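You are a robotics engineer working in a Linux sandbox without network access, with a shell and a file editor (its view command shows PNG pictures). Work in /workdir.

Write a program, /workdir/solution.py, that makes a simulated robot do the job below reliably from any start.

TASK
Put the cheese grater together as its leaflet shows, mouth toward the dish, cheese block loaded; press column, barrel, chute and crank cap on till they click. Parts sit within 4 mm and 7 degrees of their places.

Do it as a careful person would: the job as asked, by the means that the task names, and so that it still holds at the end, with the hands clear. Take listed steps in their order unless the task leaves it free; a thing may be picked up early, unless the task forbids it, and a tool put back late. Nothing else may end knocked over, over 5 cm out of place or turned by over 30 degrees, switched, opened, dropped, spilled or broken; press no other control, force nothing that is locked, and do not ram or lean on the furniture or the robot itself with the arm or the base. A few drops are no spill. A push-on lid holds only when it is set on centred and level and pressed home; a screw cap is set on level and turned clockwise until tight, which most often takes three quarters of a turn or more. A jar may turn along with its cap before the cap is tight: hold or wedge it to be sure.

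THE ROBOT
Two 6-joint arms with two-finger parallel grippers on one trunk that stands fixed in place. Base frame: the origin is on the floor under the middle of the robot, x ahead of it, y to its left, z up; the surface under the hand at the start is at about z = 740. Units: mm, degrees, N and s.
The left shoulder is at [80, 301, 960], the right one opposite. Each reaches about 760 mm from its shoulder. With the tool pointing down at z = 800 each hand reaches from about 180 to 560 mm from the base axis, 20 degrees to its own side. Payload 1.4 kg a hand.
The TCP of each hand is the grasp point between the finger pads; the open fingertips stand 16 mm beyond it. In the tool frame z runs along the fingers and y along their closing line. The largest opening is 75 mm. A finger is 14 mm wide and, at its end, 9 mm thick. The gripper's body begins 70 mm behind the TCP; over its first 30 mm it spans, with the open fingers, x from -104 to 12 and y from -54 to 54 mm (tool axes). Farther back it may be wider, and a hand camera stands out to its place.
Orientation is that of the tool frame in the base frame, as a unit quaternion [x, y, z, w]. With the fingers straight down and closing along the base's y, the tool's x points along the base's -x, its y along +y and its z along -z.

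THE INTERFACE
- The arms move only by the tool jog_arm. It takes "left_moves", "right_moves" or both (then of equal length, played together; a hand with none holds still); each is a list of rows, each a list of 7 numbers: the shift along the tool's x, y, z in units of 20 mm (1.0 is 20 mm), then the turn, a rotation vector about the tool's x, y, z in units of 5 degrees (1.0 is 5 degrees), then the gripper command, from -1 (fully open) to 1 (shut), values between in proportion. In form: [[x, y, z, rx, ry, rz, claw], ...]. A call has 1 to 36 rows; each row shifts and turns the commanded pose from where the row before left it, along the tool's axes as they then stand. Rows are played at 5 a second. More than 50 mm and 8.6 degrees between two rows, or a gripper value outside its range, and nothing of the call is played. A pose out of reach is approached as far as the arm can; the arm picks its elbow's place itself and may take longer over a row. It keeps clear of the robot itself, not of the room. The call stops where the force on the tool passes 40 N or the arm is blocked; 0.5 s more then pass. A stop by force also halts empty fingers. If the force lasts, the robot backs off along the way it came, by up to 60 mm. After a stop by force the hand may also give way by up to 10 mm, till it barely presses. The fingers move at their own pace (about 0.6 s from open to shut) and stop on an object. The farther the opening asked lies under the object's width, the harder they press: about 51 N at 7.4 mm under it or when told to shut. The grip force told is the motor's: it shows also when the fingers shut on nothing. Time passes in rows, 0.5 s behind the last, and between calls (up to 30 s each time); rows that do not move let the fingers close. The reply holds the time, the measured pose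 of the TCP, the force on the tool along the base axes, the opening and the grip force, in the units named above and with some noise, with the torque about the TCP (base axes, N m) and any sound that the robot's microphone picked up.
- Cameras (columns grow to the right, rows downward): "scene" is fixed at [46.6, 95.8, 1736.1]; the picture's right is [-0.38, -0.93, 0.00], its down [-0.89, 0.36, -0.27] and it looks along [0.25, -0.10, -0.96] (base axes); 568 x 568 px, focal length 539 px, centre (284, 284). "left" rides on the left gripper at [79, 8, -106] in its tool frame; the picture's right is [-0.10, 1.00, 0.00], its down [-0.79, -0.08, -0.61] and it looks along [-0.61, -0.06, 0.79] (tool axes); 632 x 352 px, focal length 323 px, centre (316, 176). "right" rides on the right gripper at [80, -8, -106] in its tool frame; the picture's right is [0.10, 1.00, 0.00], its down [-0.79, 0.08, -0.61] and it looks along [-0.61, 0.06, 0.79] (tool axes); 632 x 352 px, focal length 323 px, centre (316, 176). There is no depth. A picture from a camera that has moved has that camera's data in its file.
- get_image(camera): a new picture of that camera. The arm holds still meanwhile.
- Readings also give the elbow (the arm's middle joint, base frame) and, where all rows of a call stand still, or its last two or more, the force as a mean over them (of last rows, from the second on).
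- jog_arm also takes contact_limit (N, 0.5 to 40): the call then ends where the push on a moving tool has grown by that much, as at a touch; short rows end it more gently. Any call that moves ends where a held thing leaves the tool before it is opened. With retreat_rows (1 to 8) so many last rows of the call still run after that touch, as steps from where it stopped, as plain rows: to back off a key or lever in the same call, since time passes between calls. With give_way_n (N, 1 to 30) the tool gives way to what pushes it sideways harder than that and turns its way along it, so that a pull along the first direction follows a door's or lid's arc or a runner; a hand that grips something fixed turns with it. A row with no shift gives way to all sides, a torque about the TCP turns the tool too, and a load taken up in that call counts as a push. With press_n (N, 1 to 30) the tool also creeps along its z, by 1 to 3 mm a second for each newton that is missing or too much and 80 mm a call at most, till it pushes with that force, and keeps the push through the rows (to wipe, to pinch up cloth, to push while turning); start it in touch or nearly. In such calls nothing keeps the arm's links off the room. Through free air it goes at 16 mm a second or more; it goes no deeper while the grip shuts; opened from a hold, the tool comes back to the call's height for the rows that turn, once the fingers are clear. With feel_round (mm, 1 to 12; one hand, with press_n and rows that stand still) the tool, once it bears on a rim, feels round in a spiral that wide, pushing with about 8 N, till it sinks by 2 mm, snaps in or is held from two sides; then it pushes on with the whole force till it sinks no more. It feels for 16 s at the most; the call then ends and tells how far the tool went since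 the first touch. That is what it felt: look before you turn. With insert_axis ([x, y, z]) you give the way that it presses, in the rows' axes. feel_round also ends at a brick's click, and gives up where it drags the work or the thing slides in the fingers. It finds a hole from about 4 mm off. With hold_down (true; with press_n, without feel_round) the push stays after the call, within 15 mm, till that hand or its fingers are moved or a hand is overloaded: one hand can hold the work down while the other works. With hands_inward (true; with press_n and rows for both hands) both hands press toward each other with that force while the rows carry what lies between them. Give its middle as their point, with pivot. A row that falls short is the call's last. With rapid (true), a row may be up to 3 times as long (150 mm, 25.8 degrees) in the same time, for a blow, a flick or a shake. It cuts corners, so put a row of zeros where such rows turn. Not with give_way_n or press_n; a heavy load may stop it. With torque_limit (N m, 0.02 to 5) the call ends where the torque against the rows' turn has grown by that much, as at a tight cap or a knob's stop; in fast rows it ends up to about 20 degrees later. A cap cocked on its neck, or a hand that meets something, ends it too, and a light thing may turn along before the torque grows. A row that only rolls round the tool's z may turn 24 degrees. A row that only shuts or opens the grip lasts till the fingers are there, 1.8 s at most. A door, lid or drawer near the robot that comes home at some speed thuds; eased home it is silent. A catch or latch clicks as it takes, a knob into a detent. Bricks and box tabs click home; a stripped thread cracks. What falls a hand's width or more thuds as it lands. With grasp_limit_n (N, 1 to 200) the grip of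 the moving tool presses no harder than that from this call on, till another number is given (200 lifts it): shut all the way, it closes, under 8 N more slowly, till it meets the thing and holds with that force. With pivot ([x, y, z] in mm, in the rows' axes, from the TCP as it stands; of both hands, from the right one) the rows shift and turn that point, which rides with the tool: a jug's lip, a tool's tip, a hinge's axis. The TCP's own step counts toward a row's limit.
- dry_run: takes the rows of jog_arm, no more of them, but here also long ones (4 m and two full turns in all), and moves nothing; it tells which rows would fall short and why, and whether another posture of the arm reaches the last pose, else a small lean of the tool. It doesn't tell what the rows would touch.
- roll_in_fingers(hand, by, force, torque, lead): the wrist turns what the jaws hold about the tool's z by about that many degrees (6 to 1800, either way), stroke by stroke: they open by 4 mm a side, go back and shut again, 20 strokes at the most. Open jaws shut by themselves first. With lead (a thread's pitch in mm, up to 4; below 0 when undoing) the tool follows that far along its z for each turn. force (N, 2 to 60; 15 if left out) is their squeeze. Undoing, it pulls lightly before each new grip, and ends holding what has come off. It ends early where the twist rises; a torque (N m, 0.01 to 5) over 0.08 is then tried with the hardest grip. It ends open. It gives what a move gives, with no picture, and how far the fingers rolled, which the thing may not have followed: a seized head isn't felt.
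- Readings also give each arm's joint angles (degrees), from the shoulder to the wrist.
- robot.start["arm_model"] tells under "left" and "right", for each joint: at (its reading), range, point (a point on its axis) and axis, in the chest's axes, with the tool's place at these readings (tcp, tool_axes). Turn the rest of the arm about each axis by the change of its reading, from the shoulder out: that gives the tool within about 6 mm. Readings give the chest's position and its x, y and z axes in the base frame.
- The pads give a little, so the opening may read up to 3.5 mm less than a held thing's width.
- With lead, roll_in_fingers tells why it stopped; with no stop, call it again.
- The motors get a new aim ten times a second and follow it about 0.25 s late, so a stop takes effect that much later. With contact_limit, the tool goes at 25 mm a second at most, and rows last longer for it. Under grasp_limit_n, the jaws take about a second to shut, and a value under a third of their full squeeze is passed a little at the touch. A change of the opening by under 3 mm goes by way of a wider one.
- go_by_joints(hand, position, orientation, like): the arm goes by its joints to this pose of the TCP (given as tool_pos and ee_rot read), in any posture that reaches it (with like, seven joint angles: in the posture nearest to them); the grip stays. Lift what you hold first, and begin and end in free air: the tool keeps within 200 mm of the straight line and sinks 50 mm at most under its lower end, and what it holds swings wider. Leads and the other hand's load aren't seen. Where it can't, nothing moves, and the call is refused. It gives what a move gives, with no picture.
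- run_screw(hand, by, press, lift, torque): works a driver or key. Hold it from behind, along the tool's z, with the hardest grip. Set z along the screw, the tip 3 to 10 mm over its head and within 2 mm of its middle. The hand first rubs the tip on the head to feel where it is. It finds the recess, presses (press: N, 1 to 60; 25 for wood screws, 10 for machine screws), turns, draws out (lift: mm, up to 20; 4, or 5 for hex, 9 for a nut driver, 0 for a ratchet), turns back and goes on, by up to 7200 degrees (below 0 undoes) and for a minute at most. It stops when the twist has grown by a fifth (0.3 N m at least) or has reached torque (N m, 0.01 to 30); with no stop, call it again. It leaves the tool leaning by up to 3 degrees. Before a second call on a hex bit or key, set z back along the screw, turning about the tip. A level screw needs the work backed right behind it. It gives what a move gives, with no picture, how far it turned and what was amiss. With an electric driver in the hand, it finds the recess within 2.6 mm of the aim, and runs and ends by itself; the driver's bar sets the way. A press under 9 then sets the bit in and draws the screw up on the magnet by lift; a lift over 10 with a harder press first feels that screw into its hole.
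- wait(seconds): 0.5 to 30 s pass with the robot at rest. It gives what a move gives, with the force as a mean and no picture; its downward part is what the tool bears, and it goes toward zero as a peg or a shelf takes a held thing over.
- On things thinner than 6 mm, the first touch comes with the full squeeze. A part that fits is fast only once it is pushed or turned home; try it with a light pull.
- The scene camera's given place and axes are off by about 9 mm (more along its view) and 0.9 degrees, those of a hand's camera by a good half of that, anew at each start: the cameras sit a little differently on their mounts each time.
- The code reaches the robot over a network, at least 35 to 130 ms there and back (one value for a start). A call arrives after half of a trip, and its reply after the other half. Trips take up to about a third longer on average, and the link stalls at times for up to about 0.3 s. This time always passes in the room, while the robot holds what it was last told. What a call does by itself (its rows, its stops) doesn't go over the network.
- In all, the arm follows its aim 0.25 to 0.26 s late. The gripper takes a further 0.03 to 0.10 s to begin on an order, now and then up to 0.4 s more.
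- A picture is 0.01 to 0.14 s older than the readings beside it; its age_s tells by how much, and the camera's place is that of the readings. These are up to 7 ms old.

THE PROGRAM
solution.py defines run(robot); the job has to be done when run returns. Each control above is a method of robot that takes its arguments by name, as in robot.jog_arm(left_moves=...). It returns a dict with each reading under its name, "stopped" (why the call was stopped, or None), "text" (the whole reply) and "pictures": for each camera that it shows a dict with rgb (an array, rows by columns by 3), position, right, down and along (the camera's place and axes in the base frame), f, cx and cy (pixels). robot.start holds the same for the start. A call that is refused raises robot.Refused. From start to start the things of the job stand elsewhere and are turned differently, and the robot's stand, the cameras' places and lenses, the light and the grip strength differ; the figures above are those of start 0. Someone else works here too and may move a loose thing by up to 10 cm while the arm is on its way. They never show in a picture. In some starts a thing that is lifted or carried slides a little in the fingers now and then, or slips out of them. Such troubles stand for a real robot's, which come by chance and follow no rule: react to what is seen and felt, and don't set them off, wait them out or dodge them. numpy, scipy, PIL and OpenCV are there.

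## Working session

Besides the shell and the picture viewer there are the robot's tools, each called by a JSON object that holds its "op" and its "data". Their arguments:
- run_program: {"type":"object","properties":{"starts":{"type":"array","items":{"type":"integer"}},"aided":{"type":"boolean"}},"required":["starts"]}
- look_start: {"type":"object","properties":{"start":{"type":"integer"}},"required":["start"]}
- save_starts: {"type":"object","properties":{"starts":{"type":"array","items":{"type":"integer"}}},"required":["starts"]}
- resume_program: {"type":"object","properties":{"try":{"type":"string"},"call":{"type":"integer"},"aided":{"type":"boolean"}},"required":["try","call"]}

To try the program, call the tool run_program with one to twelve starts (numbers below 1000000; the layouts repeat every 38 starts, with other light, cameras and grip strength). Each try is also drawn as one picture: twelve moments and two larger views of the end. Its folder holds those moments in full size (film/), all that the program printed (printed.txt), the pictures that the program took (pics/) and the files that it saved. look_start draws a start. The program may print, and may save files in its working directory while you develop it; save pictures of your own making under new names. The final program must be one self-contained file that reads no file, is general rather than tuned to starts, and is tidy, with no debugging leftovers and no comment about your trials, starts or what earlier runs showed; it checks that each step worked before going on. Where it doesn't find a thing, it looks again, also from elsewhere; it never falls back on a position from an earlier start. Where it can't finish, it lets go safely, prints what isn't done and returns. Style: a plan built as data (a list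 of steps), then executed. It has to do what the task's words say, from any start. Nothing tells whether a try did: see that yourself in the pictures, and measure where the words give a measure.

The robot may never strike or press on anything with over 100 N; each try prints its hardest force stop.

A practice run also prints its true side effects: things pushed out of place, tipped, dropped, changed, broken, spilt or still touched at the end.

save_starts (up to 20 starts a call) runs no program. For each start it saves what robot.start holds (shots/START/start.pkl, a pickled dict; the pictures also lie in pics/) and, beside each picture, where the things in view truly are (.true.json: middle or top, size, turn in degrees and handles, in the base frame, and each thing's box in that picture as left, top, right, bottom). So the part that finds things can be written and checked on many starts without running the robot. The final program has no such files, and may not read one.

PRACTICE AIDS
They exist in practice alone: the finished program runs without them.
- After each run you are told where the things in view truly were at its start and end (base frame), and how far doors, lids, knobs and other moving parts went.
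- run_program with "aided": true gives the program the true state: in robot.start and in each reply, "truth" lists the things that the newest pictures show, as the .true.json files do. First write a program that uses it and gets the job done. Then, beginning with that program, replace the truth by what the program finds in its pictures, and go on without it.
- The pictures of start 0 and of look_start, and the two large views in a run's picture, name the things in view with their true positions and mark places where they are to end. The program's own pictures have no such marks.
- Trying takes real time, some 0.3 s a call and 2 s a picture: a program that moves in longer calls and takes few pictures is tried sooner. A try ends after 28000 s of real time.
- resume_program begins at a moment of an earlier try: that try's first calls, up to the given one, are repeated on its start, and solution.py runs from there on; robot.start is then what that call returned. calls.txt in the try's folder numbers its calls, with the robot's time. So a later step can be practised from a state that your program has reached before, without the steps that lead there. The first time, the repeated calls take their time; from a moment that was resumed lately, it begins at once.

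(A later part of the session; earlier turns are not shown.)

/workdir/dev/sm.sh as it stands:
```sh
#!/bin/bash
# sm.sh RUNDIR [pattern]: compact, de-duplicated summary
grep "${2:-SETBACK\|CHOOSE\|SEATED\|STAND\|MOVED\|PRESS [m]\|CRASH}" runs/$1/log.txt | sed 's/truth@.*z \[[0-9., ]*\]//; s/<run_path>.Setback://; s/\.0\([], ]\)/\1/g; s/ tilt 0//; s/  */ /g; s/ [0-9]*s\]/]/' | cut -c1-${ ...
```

{"op": "run_program", "data": {"starts": [267,271,274,275,282,283,285,288,291,294,296,299], "aided": true}}

```text
start 267: the program ran to its end; ended at 1333 s after 974 calls; force stops 0; side effects: none; picture: runs/036_start267/film.png
truly, at the start (base frame, mm): grater foot middle [399.0, 114.0, 758.0], turned -90.0 degrees; cheese dish middle [604.0, 260.0, 757.0], turned -160.0 degrees; grater drum middle [475.0, 367.0, 788.0], turned 38.0 degrees; grater crank middle [522.0, 17.0, 759.0], turned 102.0 degrees; cheese block middle [658.0, -116.0, 758.0], turned -58.0 degrees; cheese pusher middle [489.0, 90.0, 771.0], turned -2.0 degrees; grater column middle [364.0, 361.0, 774.0], turned -175.0 degrees; grater barrel middle [400.0, 275.0, 783.0], turned -164.0 degrees; crank cap middle [438.0, -4.0, 747.0], turned -174.0 degrees; feed chute middle [497.0, 215.0, 761.0], turned 15.0 degrees; mill hopper middle [465.0, -230.0, 770.0], turned 0.0 degrees
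truly, at the end (base frame, mm): grater foot middle [400.0, 114.0, 758.0], turned -90.0 degrees; cheese dish middle [401.0, 149.0, 770.0], turned 172.0 degrees; grater drum middle [400.0, 66.0, 860.0], turned -179.0 degrees; grater crank middle [396.0, 20.0, 835.0], turned 162.0 degrees; cheese pusher middle [399.0, 67.0, 952.0], turned 90.0 degrees; grater column middle [399.0, 69.0, 793.0], turned 89.0 degrees; grater barrel middle [400.0, 72.0, 856.0], turned -90.0 degrees; crank cap middle [400.0, 19.0, 860.0], turned 0.0 degrees; feed chute middle [400.0, 68.0, 914.0], turned 90.0 degrees; mill hopper middle [463.0, -233.0, 770.0], turned 3.0 degrees; cast iron pot middle [435.0, -435.0, 778.0], turned -90.0 degrees
setback: a move was stopped: stopped in row 26 (right hand): the held thing left the tool; the commanded pose is now the measured one
the grater is put together

start 271: the program ran to its end; ended at 1299 s after 976 calls; force stops 0; side effects: none; picture: runs/036_start271/film.png
truly, at the start (base frame, mm): grater foot middle [309.0, 169.0, 758.0], turned 93.0 degrees; cheese dish middle [424.0, 134.0, 757.0], turned 91.0 degrees; grater drum middle [472.0, 230.0, 788.0], turned -94.0 degrees; grater crank middle [504.0, 40.0, 759.0], turned 148.0 degrees; cheese block middle [541.0, 158.0, 758.0], turned 36.0 degrees; cheese pusher middle [321.0, -54.0, 771.0], turned 10.0 degrees; grater column middle [246.0, 0.0, 774.0], turned -82.0 degrees; grater barrel middle [362.0, 342.0, 783.0], turned 36.0 degrees; crank cap middle [239.0, 322.0, 747.0], turned -61.0 degrees; feed chute middle [395.0, -37.0, 761.0], turned 141.0 degrees; mill hopper middle [365.0, -230.0, 770.0], turned 0.0 degrees
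truly, at the end (base frame, mm): grater foot middle [318.0, 100.0, 758.0], turned 102.0 degrees; cheese dish middle [327.0, 64.0, 770.0], turned -20.0 degrees; grater drum middle [308.0, 147.0, 860.0], turned 11.0 degrees; grater crank middle [302.0, 193.0, 835.0], turned -4.0 degrees; cheese pusher middle [310.0, 144.0, 952.0], turned -79.0 degrees; grater column middle [309.0, 144.0, 793.0], turned -77.0 degrees; grater barrel middle [310.0, 140.0, 856.0], turned 102.0 degrees; crank cap middle [299.0, 192.0, 861.0], turned -168.0 degrees; feed chute middle [309.0, 144.0, 914.0], turned 101.0 degrees; mill hopper middle [365.0, -230.0, 770.0], turned 0.0 degrees; cast iron pot middle [335.0, -435.0, 778.0], turned -90.0 degrees; cross bar middle [530.0, -410.0, 751.0], turned -180.0 degrees
the grater is put together

start 274: the program ran to its end; ended at 1397 s after 1074 calls; force stops 0; side effects: none; picture: runs/036_start274/film.png
truly, at the start (base frame, mm): grater foot middle [380.0, 102.0, 758.0], turned -52.0 degrees; cheese dish middle [522.0, 295.0, 757.0], turned -14.0 degrees; grater drum middle [579.0, 135.0, 788.0], turned 100.0 degrees; grater crank middle [510.0, 128.0, 759.0], turned 82.0 degrees; cheese block middle [307.0, -65.0, 758.0], turned -57.0 degrees; cheese pusher middle [462.0, -111.0, 771.0], turned -154.0 degrees; grater column middle [590.0, 212.0, 774.0], turned -9.0 degrees; grater barrel middle [415.0, 286.0, 783.0], turned 59.0 degrees; crank cap middle [364.0, -165.0, 747.0], turned 140.0 degrees; feed chute middle [527.0, 21.0, 761.0], turned -54.0 degrees; mill hopper middle [415.0, -280.0, 770.0], turned 0.0 degrees
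truly, at the end (base frame, mm): grater foot middle [380.0, 102.0, 758.0], turned -52.0 degrees; cheese dish middle [359.0, 131.0, 770.0], turned -13.0 degrees; grater drum middle [409.0, 64.0, 860.0], turned 42.0 degrees; grater crank middle [437.0, 27.0, 834.0], turned -169.0 degrees; cheese pusher middle [407.0, 65.0, 952.0], turned -50.0 degrees; grater column middle [407.0, 66.0, 793.0], turned -53.0 degrees; grater barrel middle [405.0, 69.0, 856.0], turned -51.0 degrees; crank cap middle [438.0, 27.0, 860.0], turned -143.0 degrees; feed chute middle [408.0, 66.0, 914.0], turned -50.0 degrees; mill hopper middle [415.0, -280.0, 770.0], turned 0.0 degrees; cast iron pot middle [385.0, -485.0, 778.0], turned -90.0 degrees
the grater is put together

start 275: the program ran to its end; ended at 1323 s after 1043 calls; force stops 0; side effects: none; picture: runs/036_start275/film.png
truly, at the start (base frame, mm): grater foot middle [400.0, 142.0, 758.0], turned 77.0 degrees; cheese dish middle [566.0, 192.0, 757.0], turned -145.0 degrees; grater drum middle [628.0, 6.0, 788.0], turned -99.0 degrees; grater crank middle [627.0, 323.0, 759.0], turned 172.0 degrees; cheese block middle [470.0, -131.0, 758.0], turned 55.0 degrees; cheese pusher middle [371.0, -12.0, 771.0], turned -167.0 degrees; grater column middle [508.0, 335.0, 774.0], turned 175.0 degrees; grater barrel middle [374.0, 345.0, 783.0], turned -48.0 degrees; crank cap middle [550.0, -87.0, 747.0], turned -69.0 degrees; feed chute middle [486.0, -3.0, 761.0], turned -130.0 degrees; mill hopper middle [465.0, -280.0, 770.0], turned 0.0 degrees
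truly, at the end (base frame, mm): grater foot middle [392.0, 61.0, 758.0], turned 91.0 degrees; cheese dish middle [393.0, 24.0, 770.0], turned 137.0 degrees; grater drum middle [392.0, 108.0, 860.0], turned -2.0 degrees; grater crank middle [396.0, 155.0, 835.0], turned -17.0 degrees; cheese pusher middle [393.0, 105.0, 952.0], turned -91.0 degrees; grater column middle [392.0, 106.0, 793.0], turned 1.0 degrees; grater barrel middle [392.0, 102.0, 856.0], turned 89.0 degrees; crank cap middle [393.0, 155.0, 861.0], turned -1.0 degrees; feed chute middle [392.0, 106.0, 914.0], turned -91.0 degrees; mill hopper middle [465.0, -280.0, 770.0], turned 0.0 degrees; cast iron pot middle [435.0, -485.0, 778.0], turned -90.0 degrees
the grater is put together

start 282: the program ran to its end; ended at 1442 s after 1056 calls; force stops 0; side effects: none; picture: runs/036_start282/film.png
truly, at the start (base frame, mm): grater foot middle [491.0, 142.0, 758.0], turned 180.0 degrees; cheese dish middle [462.0, -83.0, 757.0], turned -47.0 degrees; grater drum middle [557.0, 290.0, 788.0], turned 94.0 degrees; grater crank middle [675.0, -12.0, 759.0], turned 102.0 degrees; cheese block middle [624.0, -101.0, 758.0], turned 95.0 degrees; cheese pusher middle [457.0, 15.0, 771.0], turned -173.0 degrees; grater column middle [527.0, 362.0, 774.0], turned -17.0 degrees; grater barrel middle [457.0, 255.0, 783.0], turned -160.0 degrees; crank cap middle [369.0, 87.0, 747.0], turned 100.0 degrees; feed chute middle [344.0, -67.0, 761.0], turned -91.0 degrees; cast iron pot middle [435.0, -485.0, 778.0], turned -90.0 degrees; mill hopper middle [465.0, -280.0, 770.0], turned 0.0 degrees; sieve disc middle [400.0, -665.0, 751.0], turned 90.0 degrees; cross bar middle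 [630.0, -460.0, 751.0], turned -180.0 degrees; mill paddle middle [535.0, -670.0, 786.0], turned 120.0 degrees
truly, at the end (base frame, mm): grater foot middle [494.0, 158.0, 758.0], turned -117.0 degrees; grater drum middle [474.0, 118.0, 860.0], turned -27.0 degrees; grater crank middle [453.0, 76.0, 834.0], turned 7.0 degrees; cheese pusher middle [474.0, 117.0, 952.0], turned 63.0 degrees; grater column middle [474.0, 118.0, 793.0], turned 153.0 degrees; grater barrel middle [475.0, 122.0, 856.0], turned -117.0 degrees; crank cap middle [452.0, 76.0, 860.0], turned -27.0 degrees; feed chute middle [473.0, 118.0, 914.0], turned -116.0 degrees; mill hopper middle [465.0, -280.0, 770.0], turned 0.0 degrees; cast iron pot middle [435.0, -485.0, 778.0], turned -90.0 degrees
setback: the drum is not seen where it was
the grater is put together

start 283: the program ran to its end; ended at 1640 s after 1182 calls; force stops 0; side effects: none; picture: runs/036_start283/film.png
truly, at the start (base frame, mm): grater foot middle [414.0, 147.0, 758.0], turned 99.0 degrees; cheese dish middle [355.0, 346.0, 757.0], turned 36.0 degrees; grater drum middle [591.0, 89.0, 788.0], turned 173.0 degrees; grater crank middle [588.0, -31.0, 759.0], turned -42.0 degrees; cheese block middle [496.0, -113.0, 758.0], turned 171.0 degrees; cheese pusher middle [320.0, -95.0, 771.0], turned 80.0 degrees; grater column middle [301.0, 161.0, 774.0], turned 80.0 degrees; grater barrel middle [486.0, 313.0, 783.0], turned -46.0 degrees; crank cap middle [402.0, -90.0, 747.0], turned 178.0 degrees; feed chute middle [502.0, -32.0, 761.0], turned -150.0 degrees; cast iron pot middle [385.0, -485.0, 778.0], turned -90.0 degrees; mill hopper middle [415.0, -280.0, 770.0], turned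 0.0 degrees; sieve disc middle [350.0, -665.0, 751.0], turned 90.0 degrees; cross bar middle [580.0, -460.0, 751.0], turned -180.0 degrees; mill paddle middle [485.0, -670.0, 786.0], turned 120.0 degrees
truly, at the end (base frame, mm): grater foot middle [426.0, 114.0, 758.0], turned 112.0 degrees; cheese dish middle [439.0, 79.0, 770.0], turned -88.0 degrees; grater drum middle [408.0, 157.0, 860.0], turned -158.0 degrees; grater crank middle [392.0, 200.0, 834.0], turned -30.0 degrees; cheese pusher middle [410.0, 156.0, 952.0], turned 112.0 degrees; grater column middle [408.0, 155.0, 793.0], turned 113.0 degrees; grater barrel middle [410.0, 152.0, 856.0], turned 112.0 degrees; crank cap middle [391.0, 200.0, 861.0], turned -158.0 degrees; feed chute middle [409.0, 156.0, 914.0], turned 112.0 degrees; mill hopper middle [415.0, -280.0, 770.0], turned 0.0 degrees; cast iron pot middle [385.0, -485.0, 778.0], turned -90.0 degrees
the grater is put together

start 285: the program ran to its end; ended at 1475 s after 1086 calls; force stops 0; side effects: none; picture: runs/036_start285/film.png
truly, at the start (base frame, mm): grater foot middle [421.0, 177.0, 758.0], turned -20.0 degrees; cheese dish middle [629.0, 60.0, 757.0], turned -114.0 degrees; grater drum middle [652.0, 178.0, 788.0], turned -75.0 degrees; grater crank middle [593.0, -100.0, 759.0], turned 164.0 degrees; cheese block middle [387.0, -165.0, 758.0], turned -144.0 degrees; cheese pusher middle [388.0, -104.0, 771.0], turned 155.0 degrees; grater column middle [424.0, 327.0, 774.0], turned -109.0 degrees; grater barrel middle [544.0, 326.0, 783.0], turned -125.0 degrees; crank cap middle [505.0, 10.0, 747.0], turned -110.0 degrees; feed chute middle [444.0, -29.0, 761.0], turned 72.0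 degrees; cast iron pot middle [435.0, -485.0, 778.0], turned -90.0 degrees; mill hopper middle [465.0, -280.0, 770.0], turned 0.0 degrees; sieve disc middle [400.0, -665.0, 751.0], turned 90.0 degrees; cross bar middle [630.0, -460.0, 751.0], turned -180.0 degrees; mill paddle middle [535.0, -670.0, 786.0], turned 120.0 degrees
truly, at the end (base frame, mm): grater foot middle [415.0, 165.0, 758.0], turned -66.0 degrees; cheese dish middle [401.0, 197.0, 770.0], turned -122.0 degrees; grater drum middle [434.0, 122.0, 860.0], turned 26.0 degrees; grater crank middle [455.0, 80.0, 834.0], turned 88.0 degrees; cheese pusher middle [434.0, 125.0, 952.0], turned 116.0 degrees; grater column middle [433.0, 124.0, 793.0], turned -156.0 degrees; grater barrel middle [432.0, 128.0, 856.0], turned -65.0 degrees; crank cap middle [455.0, 80.0, 860.0], turned -157.0 degrees; feed chute middle [434.0, 124.0, 914.0], turned 116.0 degrees; mill hopper middle [465.0, -280.0, 770.0], turned 0.0 degrees; cast iron pot middle [435.0, -485.0, 778.0], turned -90.0 degrees
the grater is put together

start 288: the program ran to its end; ended at 678 s after 446 calls; force stops 0; side effects: none; picture: runs/036_start288/film.png
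truly, at the start (base frame, mm): grater foot middle [309.0, 225.0, 758.0], turned 98.0 degrees; cheese dish middle [431.0, 205.0, 757.0], turned -111.0 degrees; grater drum middle [548.0, 178.0, 788.0], turned 16.0 degrees; grater crank middle [461.0, 95.0, 759.0], turned 48.0 degrees; cheese block middle [335.0, -116.0, 758.0], turned 139.0 degrees; cheese pusher middle [549.0, -97.0, 771.0], turned 59.0 degrees; grater column middle [370.0, 363.0, 774.0], turned -52.0 degrees; grater barrel middle [480.0, 371.0, 783.0], turned -167.0 degrees; crank cap middle [457.0, -30.0, 747.0], turned -115.0 degrees; feed chute middle [349.0, -41.0, 761.0], turned 11.0 degrees; mill hopper middle [365.0, -230.0, 770.0], turned 0.0 degrees
truly, at the end (base frame, mm): grater foot middle [341.0, 134.0, 758.0], turned 113.0 degrees; cheese dish middle [356.0, 100.0, 770.0], turned 172.0 degrees; grater drum middle [581.0, 138.0, 766.0], turned 29.0 degrees; grater crank middle [534.0, 283.0, 759.0], turned -20.0 degrees; cheese block middle [335.0, -116.0, 758.0], turned 139.0 degrees; cheese pusher middle [549.0, -97.0, 771.0], turned 59.0 degrees; grater column middle [324.0, 175.0, 793.0], turned -157.0 degrees; grater barrel middle [325.0, 171.0, 856.0], turned 113.0 degrees; crank cap middle [457.0, -30.0, 747.0], turned -115.0 degrees; feed chute middle [349.0, -41.0, 761.0], turned 11.0 degrees; mill hopper middle [365.0, -230.0, 770.0], turned 0.0 degrees; cross bar middle [530.0, -410.0, 751.0], turned -180.0 degrees
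setback: the foot is not seen where it was
setback: a move was stopped: stopped in row 9 (left hand): the held thing left the tool; the commanded pose is now the measured one
setback: no grasp takes the drum to its place
setback: no grasp takes the drum to its place
setback: no grasp takes the drum to its place
setback: no grasp takes the drum to its place
setback: no grasp takes the drum to its place
not done: put the drum in its place; put the crank in its place; put the cap in its place; put the chute in its place; put the cheese in its place; put the pusher in its place

start 291: the program ran to its end; ended at 1243 s after 963 calls; force stops 0; side effects: none; picture: runs/036_start291/film.png
truly, at the start (base frame, mm): grater foot middle [368.0, 104.0, 758.0], turned 91.0 degrees; cheese dish middle [506.0, 22.0, 757.0], turned -160.0 degrees; grater drum middle [484.0, 148.0, 788.0], turned 146.0 degrees; grater crank middle [439.0, -159.0, 759.0], turned -167.0 degrees; cheese block middle [626.0, 107.0, 758.0], turned 15.0 degrees; cheese pusher middle [506.0, -79.0, 771.0], turned -73.0 degrees; grater column middle [319.0, 354.0, 774.0], turned 68.0 degrees; grater barrel middle [555.0, 310.0, 783.0], turned -109.0 degrees; crank cap middle [557.0, 165.0, 747.0], turned 153.0 degrees; feed chute middle [368.0, -79.0, 761.0], turned -75.0 degrees; mill hopper middle [415.0, -280.0, 770.0], turned 0.0 degrees; cast iron pot middle [385.0, -485.0, 778.0], turned -90.0 degrees; cross bar middle [580.0, -460.0, 751.0], turned -180.0 degrees; sieve disc middle [350.0, -665.0, 751.0], turned 90.0 degrees; mill paddle middle [485.0, -670.0, 786.0], turned 120.0 degrees; mill crank middle [585.0, -641.0, 760.0], turned -90.0 degrees
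truly, at the end (base frame, mm): grater foot middle [367.0, 91.0, 758.0], turned 97.0 degrees; cheese dish middle [372.0, 54.0, 770.0], turned 147.0 degrees; grater drum middle [360.0, 137.0, 860.0], turned -173.0 degrees; grater crank middle [357.0, 184.0, 835.0], turned -8.0 degrees; cheese pusher middle [360.0, 134.0, 952.0], turned -82.0 degrees; grater column middle [361.0, 135.0, 793.0], turned -84.0 degrees; grater barrel middle [361.0, 131.0, 856.0], turned 97.0 degrees; crank cap middle [355.0, 183.0, 861.0], turned -174.0 degrees; feed chute middle [360.0, 135.0, 914.0], turned -82.0 degrees; mill hopper middle [415.0, -280.0, 770.0], turned 0.0 degrees; cast iron pot middle [385.0, -485.0, 778.0], turned -90.0 degrees
setback: a joint of the grater has popped open
the grater is put together

start 294: the program ran to its end; ended at 1305 s after 982 calls; force stops 0; side effects: none; picture: runs/036_start294/film.png
truly, at the start (base frame, mm): grater foot middle [354.0, 47.0, 758.0], turned -121.0 degrees; cheese dish middle [531.0, 144.0, 757.0], turned 53.0 degrees; grater drum middle [331.0, 224.0, 788.0], turned -179.0 degrees; grater crank middle [520.0, -171.0, 759.0], turned -119.0 degrees; cheese block middle [262.0, -153.0, 758.0], turned 6.0 degrees; cheese pusher middle [514.0, -32.0, 771.0], turned -104.0 degrees; grater column middle [260.0, 282.0, 774.0], turned 129.0 degrees; grater barrel middle [477.0, 306.0, 783.0], turned 64.0 degrees; crank cap middle [231.0, -64.0, 747.0], turned 99.0 degrees; feed chute middle [329.0, -119.0, 761.0], turned -44.0 degrees; mill hopper middle [365.0, -280.0, 770.0], turned 0.0 degrees; cheese grater leaflet middle [724.0, 185.0, 873.0], turned -92.0 degrees; cast iron pot middle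 [335.0, -485.0, 778.0], turned -90.0 degrees
truly, at the end (base frame, mm): grater foot middle [395.0, 122.0, 758.0], turned -119.0 degrees; cheese dish middle [412.0, 152.0, 770.0], turned -10.0 degrees; grater drum middle [374.0, 82.0, 860.0], turned 150.0 degrees; grater crank middle [348.0, 42.0, 835.0], turned 146.0 degrees; cheese pusher middle [373.0, 83.0, 952.0], turned -119.0 degrees; grater column middle [373.0, 82.0, 793.0], turned -29.0 degrees; grater barrel middle [375.0, 86.0, 856.0], turned -119.0 degrees; crank cap middle [350.0, 42.0, 861.0], turned -21.0 degrees; feed chute middle [373.0, 82.0, 914.0], turned -119.0 degrees; mill hopper middle [365.0, -280.0, 770.0], turned 0.0 degrees; cast iron pot middle [335.0, -485.0, 778.0], turned -90.0 degrees
setback: the foot is not seen where it was
the grater is put together

start 296: the program ran to its end; ended at 1282 s after 966 calls; force stops 0; side effects: none; picture: runs/036_start296/film.png
truly, at the start (base frame, mm): grater foot middle [288.0, 81.0, 758.0], turned 6.0 degrees; cheese dish middle [357.0, -56.0, 757.0], turned -119.0 degrees; grater drum middle [270.0, 331.0, 788.0], turned -103.0 degrees; grater crank middle [410.0, 318.0, 759.0], turned 16.0 degrees; cheese block middle [456.0, 121.0, 758.0], turned -9.0 degrees; cheese pusher middle [327.0, -147.0, 771.0], turned 155.0 degrees; grater column middle [271.0, 209.0, 774.0], turned -143.0 degrees; grater barrel middle [357.0, 213.0, 783.0], turned -142.0 degrees; crank cap middle [517.0, 33.0, 747.0], turned 61.0 degrees; feed chute middle [475.0, -83.0, 761.0], turned -137.0 degrees; mill hopper middle [365.0, -280.0, 770.0], turned 0.0 degrees; cast iron pot middle [335.0, -485.0, 778.0], turned -90.0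 degrees; cross bar middle [530.0, -460.0, 751.0], turned -180.0 degrees; sieve disc middle [300.0, -665.0, 751.0], turned 90.0 degrees; mill paddle middle [435.0, -670.0, 786.0], turned 120.0 degrees; mill crank middle [535.0, -641.0, 760.0], turned -90.0 degrees
truly, at the end (base frame, mm): grater foot middle [362.0, 77.0, 758.0], turned -75.0 degrees; cheese dish middle [353.0, 113.0, 770.0], turned -128.0 degrees; grater drum middle [374.0, 31.0, 860.0], turned 15.0 degrees; grater crank middle [389.0, -13.0, 835.0], turned 30.0 degrees; cheese pusher middle [374.0, 34.0, 952.0], turned 103.0 degrees; grater column middle [373.0, 33.0, 793.0], turned -165.0 degrees; grater barrel middle [372.0, 37.0, 856.0], turned -75.0 degrees; crank cap middle [386.0, -14.0, 861.0], turned -161.0 degrees; feed chute middle [373.0, 33.0, 914.0], turned -77.0 degrees; mill hopper middle [365.0, -280.0, 770.0], turned 0.0 degrees; cast iron pot middle [335.0, -485.0, 778.0], turned -90.0 degrees
setback: the grater is not where it was
the grater is put together

start 299: the program ran to its end; ended at 527 s after 370 calls; force stops 0; side effects: none; picture: runs/036_start299/film.png
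truly, at the start (base frame, mm): grater foot middle [398.0, 178.0, 758.0], turned 74.0 degrees; cheese dish middle [605.0, 104.0, 757.0], turned 117.0 degrees; grater drum middle [635.0, 235.0, 788.0], turned -63.0 degrees; grater crank middle [563.0, 9.0, 759.0], turned 144.0 degrees; cheese block middle [457.0, 19.0, 758.0], turned -141.0 degrees; cheese pusher middle [513.0, 112.0, 771.0], turned -45.0 degrees; grater column middle [492.0, 373.0, 774.0], turned 136.0 degrees; grater barrel middle [351.0, 388.0, 783.0], turned 94.0 degrees; crank cap middle [615.0, 354.0, 747.0], turned -6.0 degrees; feed chute middle [370.0, -53.0, 761.0], turned 38.0 degrees; cast iron pot middle [435.0, -435.0, 778.0], turned -90.0 degrees; mill hopper middle [465.0, -230.0, 770.0], turned 0.0 degrees; sieve disc middle [400.0, -615.0, 751.0], turned 90.0 degrees; cross bar middle [630.0, -410.0, 751.0], turned -180.0 degrees; mill paddle middle [535.0, -620.0, 786.0], turned 120.0 degrees
truly, at the end (base frame, mm): grater foot middle [398.0, 178.0, 758.0], turned 74.0 degrees; cheese dish middle [497.0, -59.0, 757.0], turned 120.0 degrees; grater drum middle [635.0, 235.0, 788.0], turned -63.0 degrees; grater crank middle [563.0, 9.0, 759.0], turned 144.0 degrees; cheese block middle [457.0, 19.0, 758.0], turned -141.0 degrees; cheese pusher middle [513.0, 112.0, 771.0], turned -45.0 degrees; grater column middle [492.0, 373.0, 774.0], turned 136.0 degrees; grater barrel middle [351.0, 388.0, 783.0], turned 94.0 degrees; crank cap middle [615.0, 354.0, 747.0], turned -6.0 degrees; feed chute middle [370.0, -53.0, 761.0], turned 38.0 degrees; mill hopper middle [465.0, -230.0, 770.0], turned 0.0 degrees; cast iron pot middle [435.0, -435.0, 778.0], turned -90.0 degrees
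setback: the left hand met something
setback: the left hand met something
setback: the left hand met something
setback: the left hand met something
setback: the left hand met something
setback: the left hand met something
not done: put the dish in its place; put the column in its place; put the barrel in its place; put the drum in its place; put the crank in its place; put the cap in its place; put the chute in its place; put the cheese in its place; put the pusher in its place
```

```bash
cd /workdir; W=200 dev/sm.sh 036_start299 'STEP\|SETBACK\|CHOOSE\|MOVED\|STAND\|PRESS' | head -50
```

```text
[0] STEP find the parts clicks 0-0/0
[47] STEP put the dish in its place ROOM 484 711 -309 [1472, 3086] clicks 0-0/0
[47] CHOOSE dish [608.2 111.1 739.9] yaw -2 take 36 end 37 direct 36 stops 1 score 36
[80] SETBACK step_to < creep < engage < fit < attempt :: the left hand met something
[102] CHOOSE dish [508.9 -48. 740. ] yaw 20 take 37 end 37 direct 37 stops 1 score 37
[134] SETBACK step_to < creep < line_up < engage < fit < attempt :: the left hand met something
[158] STEP put the dish in its place ROOM 484 711 -308 [1472, 3086] clicks 0-0/0
[158] CHOOSE dish [512.2 -50.7 740. ] yaw 20 take 37 end 37 direct 37 stops 1 score 37
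[212] STEP put the dish in its place ROOM 484 711 -307 [1472, 3086] clicks 0-0/0
[212] CHOOSE dish [508.4 -49.6 740. ] yaw 20 take 37 end 37 direct 37 stops 1 score 37
[264] STEP put the dish in its place ROOM 484 711 -306 [1472, 3086] clicks 0-0/0
[264] CHOOSE dish [496.5 -48. 740. ] yaw 40 take 37 end 37 direct 37 stops 1 score 37
[320] CHOOSE dish [499.1 -51. 740. ] yaw 40 take 37 end 37 direct 37 stops 1 score 37
[370] STEP end ROOM 484 711 -306 [1472, 3086] clicks 0-0/0
```

```bash
cd /workdir; W=200 dev/sm.sh 036_start288 'STEP\|SETBACK\|CHOOSE\|MOVED\|STAND\|SQUARE' | tail -32
```

```text
[0] STEP find the parts clicks 0-0/0
[57] STEP stand the foot where both hands can work clicks 0-0/0
[57] STAND [301.2 209.4 740. ] yaw 98 -> [340. 120. 740.] yaw 114 tilt 0 ['crank'] 
[57] CHOOSE crank [452.5 77.7 740. ] yaw 47 take 34 end 33 direct 32 stops 1 score 32
[102] STAND [302. 209.8 740. ] yaw 98 -> [340. 120. 740.] yaw 114 tilt 0 [] 
[105] MOVED foot 102 [309, 225, 758] 98 -> 105 [322, 130, 758] 99
[105] SETBACK seize < move_foot < attempt :: the foot is not seen where it was
[108] STAND [314.5 113.7 740. ] yaw 99 -> [340. 120. 740.] yaw 114 tilt 0 [] 
[138] STEP put the dish in its place ROOM 459 611 -180 [1307, 8225] clicks 0-0/0
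[138] CHOOSE dish [424.2 188.5 740. ] yaw 9 take 37 end 37 direct 37 stops 1 score 37
[187] STEP put the column in its place clicks 0-0/0
[187] CHOOSE column [365. 347.7 740. ] yaw 39 take 37 end 37 direct 35 stops 1 score 35
[241] STEP put the barrel in its place clicks 1-0/1
[241] CHOOSE barrel [476.1 353.8 739.9] yaw -168 take 37 end 37 direct 36 stops 1 score 36
[308] STEP put the drum in its place clicks 2-0/2
[318] CHOOSE drum [541.3 159.3 739.9] yaw -163 take 37 end 35 direct -inf stops 232 score 25
[339] SETBACK jog < follow < travel < go < set_down < fetch :: a move was stopped: stopped in row 9 (left hand): the held thing left the tool; the commanded pose is now the measured one
[347] STEP find the parts clicks 2-0/2
[392] CHOOSE drum [553.6 162.6 767.7] yaw 27 tilt 92 take -inf end 35 direct -inf stops 1 score -inf
[392] SETBACK fetch < fit < attempt :: no grasp takes the drum to its place
[401] CHOOSE drum [553.6 162.7 767.8] yaw 27 tilt 92 take -inf end 35 direct -inf stops 1 score -inf
[417] CHOOSE drum [553.5 162.7 767.9] yaw 28 tilt 92 take -inf end 35 direct -inf stops 1 score -inf
[445] CHOOSE drum [553.5 162.7 767.9] yaw 27 tilt 92 take -inf end 35 direct -inf stops 1 score -inf
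[446] STEP end ROOM 458 609 -180 [2872, 18976] clicks 2-0/2
```

```bash
cd /workdir; awk -F'[][ ]' '$2>=68 && $2<83' runs/036_start299/log.txt | grep -v "stops so far" | cut -c1-210; echo; awk -F'[][ ]' '$2>=128 && $2<135' runs/036_start299/log.txt | grep -v "stops so far" | cut -c1-210
```

```text
[68 98s]  jog l 1 sum [0. 0. 0. 0. 0. 0.] at [589.6 138.  817.2] F [ 1.8 -0.9 -2.6] gap 5.2  
[69 98s] LOOK l drum:0.60/311/4 dish:0.71/203/5 cap:0.85/93/1 pusher:0.94/29/1 | miss [] lost []
[69 98s]    held [  16.8  -23.8   36.1   41.8 -140.4    7.9]
[70 103s]  jog l 16 sum [  99.4  117.  -106.4   24.9   11.5   37.5] at [416.  254.1 819.6] F [0.5 0.5 1.5] gap 5.2  
[71 104s]  jog l 1 sum [0. 0. 0. 0. 0. 0.] at [416.  254.1 819.6] F [-0.4 -0.4  1.8] gap 5.2  
[72 104s] LOOK l foot:0.54/298/5 dish:0.70/204/2 drum:0.69/128/3 cheese:0.87/109/3 column:0.73/109/1 cap:0.88/93/0 hopper:0.85/29/0 | miss [] lost [] crank(s0.52 n70 u2 c0.94 v0.42)
[72 104s]    held [  17.5  -23.5   35.5   41.9 -139.9    7.7]
[73 110s]  jog r 21 sum [-104.7  401.3  381.2  -35.2  -26.7  -43.4] at [362.9 146.1 820.5] F [-0.7 -0.5  3.3] gap 74.9  
[74 110s]  jog r 1 sum [0. 0. 0. 0. 0. 0.] at [362.9 146.1 820.4] F [-1.4  0.   1.9] gap 74.9  
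[75 110s] LOOK r drum:0.58/287/0 dish:0.71/212/14 pusher:0.66/202/3 barrel:0.78/193/1 cap:0.81/81/0 | miss ['foot'] lost [] foot(s0.49 n209 u2 c0.99 v0.73)
[76 116s]  jog r 21 sum [ 110.5 -387.4 -392.6   35.6   26.9   42.4] at [ 264.9 -294.9 1074.2] F [1.8 0.4 1.6] gap 74.9  
[77 117s]  jog l 2 sum [ 2.7  1.7  7.6  0.4 -0.3  0.2] at [415.4 253.4 810.6] F [-0.2 -0.7  1.7] gap 5.2  
[77 117s]   step l miss [ 0.2  0.3 -0.9] 0.2 lag [-0.1  0.2  0.2 -0.8 -0.3 -0.3]
[78 118s]  jog l 2 sum [ 3.1  1.   8.5  0.5 -0.2  0.6] at [419.2 248.9 806.8] F [-2.4  4.1 15.4] gap 5.4  
[78 118s]   step l miss [-2.7  3.9 -5.3] 1.7 lag [ 0.1  0.7  0.2 -0.4  1.  -0.7]
[79 119s]  jog l 2 sum [-2.  -1.8 -1.6  0.5 -0.3 -0.3] at [419.5 248.5 807.7] F [-2.1  1.4  7.4] gap 5.3  
[80 120s]  jog l 2 sum [-2.1 -1.1 -1.5  0.3 -0.4 -0.2] at [419.8 249.1 808.1] F [1.6 0.8 3.3] gap 5.3  
[80 120s] SETBACK step_to < creep < engage < fit < attempt :: <run_path>.Setback: the left hand met something
[81 121s]  jog l 3 sum [ -2.3   0.1 -15.2  -2.6   1.7  -0.3] at [415.1 253.2 819.9] F [ 1.4  0.8 -3.7] gap 5.2  
[81 121s]   step l miss [ 0.9  0.9 -0.3] 0.6 lag [ 0.1  0.  -0.5  0.8  0.8 -0.1]
[82 122s]  jog l 1 sum [0. 0. 0. 0. 0. 0.] at [414.7 253.5 819.8] F [ 1.   0.5 -3.1] gap 5.2  

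[128 186s] LOOK r foot:0.58/357/4 drum:0.54/191/2 barrel:0.78/229/5 pusher:0.70/140/0 dish:0.54/82/3 cap:0.79/79/2 cheese:0.86/55/1 | miss [] lost []
[129 192s]  jog r 19 sum [  13.3 -355.8 -342.9   40.7   36.7   38.2] at [ 260.  -297.4 1073.1] F [-0.2  1.7 -2.3] gap 74.9  
[130 193s]  jog l 3 sum [ 1.4  4.6  7.6 -1.1 -0.4  0.1] at [380.6 214.5 810.9] F [-2.7 -0.2  1.7] gap 4.9  
[130 193s]   step l miss [-2.9  0.  -1.1] 0.4 lag [ 0.1  0.   0.4 -0.3  0.6  0.5]
[131 194s]  jog l 2 sum [ 2.9 -2.   8.1  0.1  0.   0.1] at [385.3 213.7 807.3] F [-4.  -0.6 12.3] gap 4.9  
[131 194s]   step l miss [-6.5  0.9 -5.4] 1.5 lag [0.2 0.8 0.3 0.1 0.4 0.5]
[132 195s]  jog l 1 sum [0. 0. 0. 0. 0. 0.] at [385.6 213.6 807.4] F [-2.5  0.1 11.4] gap 4.9  
[133 195s] LOOK l foot:0.69/276/5 dish:0.71/236/2 pusher:0.70/115/2 crank:0.68/94/1 drum:0.54/28/1 | miss [] lost []
[133 195s]    held [  13.5   23.3   36.3 -138.1  -73.3   16.3]
[134 197s]  jog l 2 sum [-0.6  1.6  0.7 -0.1 -0.  -0. ] at [386.7 212.  807. ] F [-6.1  1.2 14.2] gap 5.0  
[134 197s]   step l miss [-3.2  1.1 -2.3] 0.5 lag [0.1 0.1 0.1 0.4 0.4 0.5]
[134 197s] SETBACK step_to < creep < line_up < engage < fit < attempt :: <run_path>.Setback: the left hand met something
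```

```bash
cd /workdir; rm -f view/a.png; cp runs/036_start299/film.png view/a.png; awk -F'[][ ]' '$2>=380 && $2<402' runs/036_start288/log.txt | grep -v "stops so far\|jog" | cut -c1-210; cat src/h_grasps.py
```

```text
[382 579s] LOOK l dish:0.66/144/0 crank:0.67/210/2 drum:0.56/208/1 foot:0.74/120/1 chute:0.81/198/1 pusher:0.76/194/2 barrel:0.81/119/3 cheese:0.80/106/1 cap:0.77/93/0 | miss [] lost ['hopper']
[382 579s] STEP put the drum in its place clicks 2-0/2
[386 586s] LOOK l drum:0.64/169/2 | miss [] lost ['hopper']
[386 586s] square 41.0 0.21246217567414127
[389 592s] LOOK l drum:0.65/145/3 | miss [] lost ['hopper']
[389 592s] square 43.0 0.5569019217867832
[392 597s] LOOK l drum:0.67/180/2 | miss [] lost ['hopper']
[392 597s] square 43.0 0.7750224354918299
[392 597s] ROLLED [553.6 162.6 767.7] yaw 27 tilt 92 x [ 34.8  17.8 -41.9] truth@392 [581.0, 138.0, 766.0] yaw 29.0 tilt 92 z [726.0, 805.0]
[392 597s] CHOOSE drum [553.6 162.6 767.7] yaw 27 tilt 92 truth@392 [581.0, 138.0, 766.0] yaw 29.0 tilt 92 z [726.0, 805.0] take -inf end 35 direct -inf stops 1 score -inf
[392 597s] CHOOSE drum [553.6 162.6 767.7] yaw 27 tilt 92 truth@392 [581.0, 138.0, 766.0] yaw 29.0 tilt 92 z [726.0, 805.0] take -inf end 35 direct -inf stops 1 score -inf
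[392 597s] SETBACK fetch < fit < attempt :: <run_path>.Setback: no grasp takes the drum to its place
[392 597s] STEP put the drum in its place clicks 2-0/2
[395 600s] LOOK l drum:0.65/171/1 | miss [] lost ['hopper']
[395 600s] square -3.0 0.21450246783338972
[398 605s] LOOK l drum:0.69/150/1 | miss [] lost ['hopper']
[398 605s] square -1.0 0.4697894731524546
[401 611s] LOOK l drum:0.64/161/2 | miss [] lost ['hopper']
[401 611s] square -1.0 0.677423904115484
[401 611s] ROLLED [553.6 162.7 767.8] yaw 27 tilt 92 x [ 34.1  17.6 -42.6] truth@401 [581.0, 138.0, 766.0] yaw 29.0 tilt 92 z [726.0, 805.0]
[401 611s] CHOOSE drum [553.6 162.7 767.8] yaw 27 tilt 92 truth@401 [581.0, 138.0, 766.0] yaw 29.0 tilt 92 z [726.0, 805.0] take -inf end 35 direct -inf stops 1 score -inf
[401 611s] CHOOSE drum [553.6 162.7 767.8] yaw 27 tilt 92 truth@401 [581.0, 138.0, 766.0] yaw 29.0 tilt 92 z [726.0, 805.0] take -inf end 35 direct -inf stops 1 score -inf
[401 611s] SETBACK fetch < fit < attempt :: <run_path>.Setback: no grasp takes the drum to its place
# ---------------------------------------------------------------- grasps

HOVER = 55.0
STEEP = (0, 15, 23, 30, 37, 44, 50)


@dataclass
class Grip:
    """Fingers round `point`, closing along `across`, with the point `depth` beyond the TCP; `flat` if on flat faces.

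    The hand may be tilted from the part's upright about the closing line, either way, by each of `tilts`."""
    point: tuple
    across: np.ndarray
    width: float
    depth: float = 0.0
    cost: float = 0.0
    flat: bool = True
    tilts: tuple = (*range(0, 181, 15), 22, 37, 52)


GRIPS = {
    "foot": [Grip((45, 0, 25), axis, 22, 12, tilts=(0, 15, 30)) for axis in (X, Y)],
    "dish": [*(Grip(tuple(31.4 * out + 24 * Z), 0.957 * out - 0.29 * Z, 4, 10, flat=False) for out in spokes(12)),
             Grip((0, 0, 8), Y, 60, 10, 8, False)],
    "column": [Grip((0, 0, z), axis, 34, 0, cost) for axis in (X, Y) for z, cost in ((38, 0), (22, 2))],
    "barrel": [Grip((4, 0, 52), Y, 59, flat=False), Grip((4, 0, 80), Y, 33.8, 11, 6), Grip((0, 0, 48), X, 64, 26, 8)],
    "drum": [Grip((0, 0, z), axis, width, depth, 0, False, (10, 30, 42, 54, 60, 90, 105, 120, 135, 150))
             for axis in (X, Y) for z, width, depth in ((52, 50, 0), (5, 54.4, 8))]
            + [Grip((0, 0, 52), out, 50, 0, 3, False, (10, 30, 50, 90, 120)) for out in spokes(16)[[1, 2, 3, 5, 6, 7]]],
    "flange": [Grip((0, 0, -9), Y, 47, 9)],
    "crank": [Grip((-25.2, 0, 7.5), Y, 22, 12), Grip((-25.2, 0, 10.6), Y, 22, 12, 1, tilts=(30,)), Grip((6, 0, 3), Y, 16.2, 11, 6),
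              Grip((26.2, 0, 27), X, 20, 10, 8, False), *(Grip((26.2, 0, 27), out, 20, 10, 8, False, STEEP) for out in spokes(16)[1:8])],
    "cap": [*(Grip((0, 0, z), out, 20.2, 12, cost, False, tilts) for out in spokes(20)[:10] for z, cost, tilts in ((8.5, 0, STEEP), (10.6, 2, (30,)))),
            Grip((0, 0, 6.5), Y, 20.2, 12, 4, False), Grip((0, 0, 7.35), Z, 14.7, 10, 6)],
    "chute": [Grip((0, 0, z), axis, width, depth, depth) for z, depth in ((28, 0), (10, 8)) for axis, width in ((Y, 40.8), (X, 47))],
    "cheese": [Grip((0, 0, z), axis, width, 10) for z in (6, 30) for axis, width in ((Y, 23.8), (X, 29.8))],
    "pusher": [Grip((0, 0, 54), Y, 37.6, 4), Grip((0, 0, 54), X, 43.6, 4), Grip((0, 0, 28), Y, 26.2, 8), Grip((0, 0, 28), X, 31.6, 8)],
}


class Grasps:
    """Every way of holding one part: the tool's poses in the part's frame, and which can take it `standing` on the table."""

    def __init__(self, name, shape):
        rows = []
        for grip in GRIPS[name]:
            for across in (grip.across, -grip.across):
                down = unit(across * across[2] - Z) if abs(across[2]) < 1 else X
                frame = pose(grip.point, np.c_[np.cross(across, down), across, down])
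                for tilt in np.unique(np.outer((1, -1), grip.tilts) % 360):
                    rows.append((frame @ spin(Y, tilt) @ shift(z=-grip.depth), grip.width, grip.cost, grip.flat))
        poses, widths, costs, flats = map(np.array, zip(*rows))
        gaps = np.minimum(widths + (20 if name == "dish" else 14), OPEN)
        opened, shut = (np.array([finger_balls(gap) for gap in openings]) for openings in (gaps, widths))
        fits = (shape.distance(apply(poses, PALM_BALLS[:, :3])) > PALM_BALLS[:, 3]).all(1)
        if name == "dish":
            x, y, z = np.moveaxis(apply(poses, opened[..., :3]), -1, 0)
            astride = (np.hypot(np.hypot(x, y) - 34.5, z - 33) > opened[..., 3] + 5).all(1) & (poses[:, 2, 2] < -0.7)
            fits &= np.where(widths < 10, astride, poses[:, 2, 2] > 0.55)
        else:
            fits &= (shape.distance(apply(poses, shut[..., :3])) > shut[..., 3] - 1).all(1)
        self.poses, self.widths, self.gaps, self.costs, self.flats = (values[fits] for values in (poses, widths, gaps, costs, flats))
        self.fingers = np.hstack([opened, shut])[fits]
        self.balls = np.hstack([self.fingers, np.broadcast_to(PALM_BALLS, (len(self.fingers), *PALM_BALLS.shape))]).swapaxes(1, 2)
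        self.standing = self.heights(self.poses[None])[0] > 0.5

    def heights(self, tools):
        """How high the lowest point of the hand is, for sets of one pose for each grasp."""
        return (tools[..., 2, :3].swapaxes(0, 1) @ self.balls[:, :3] - self.balls[:, 3:]).min(-1).T + tools[..., 2, 3]

    def shun(self, grasp):
        """Makes a grasp, and those much like it, a poorer choice."""
        distances, angles = apart(self.poses, grasp)
        self.costs = self.costs + 6 * ((distances < 6) & (angles < 10))

    def rate(self, hand, space, places, away):
        """How well the hand can hold the part at each of its places with each grasp, and come and go along `away`."""
        if len(places) > 20:
            return np.vstack([self.rate(hand, space, places[k:k + 20], away) for k in range(0, len(places), 20)])
        tools = places[:, None] @ self.poses
        scores = np.full(tools.shape[:2], -np.inf)
        at, grasp = np.nonzero(self.heights(tools) > TABLE)
        if len(at):
            tools = tools[at, grasp]
            joints = hand.joints_at(np.stack([tools, pose(away) @ tools, tools @ shift(z=-HOVER)]))
            ease = leeway(joints).min(0)
            at, grasp, tools, joints, ease = at[ease > 4], grasp[ease > 4], tools[ease > 4], joints[:, ease > 4], ease[ease > 4]
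        if len(at):
            fingers = self.fingers[grasp]
            tips = space.clearance(np.concatenate([apply(tools, fingers[..., :3]), fingers[..., 3:]], -1), 6)
            midway = carried(np.stack([pose(away / 2) @ tools, tools @ shift(z=-HOVER / 2)]), PALM_BALLS)
            body = np.vstack([space.clearance(arm_balls(hand.frames_at(joints), np.zeros((0, 4)))), space.clearance(midway)]).min(0)
            score = np.minimum(ease, 18) + tips + 0.7 * np.minimum(body, 18) - self.costs[grasp]
            score += 3 * np.minimum(body - 4, 0) + 8 * np.minimum(tips - 1, 0) + 0.08 * np.minimum(joints[0, :, 2] - 70, 0)
            scores[at, grasp] = np.where((tips > 0) & (body > -5), score, -np.inf)
        return scores
```

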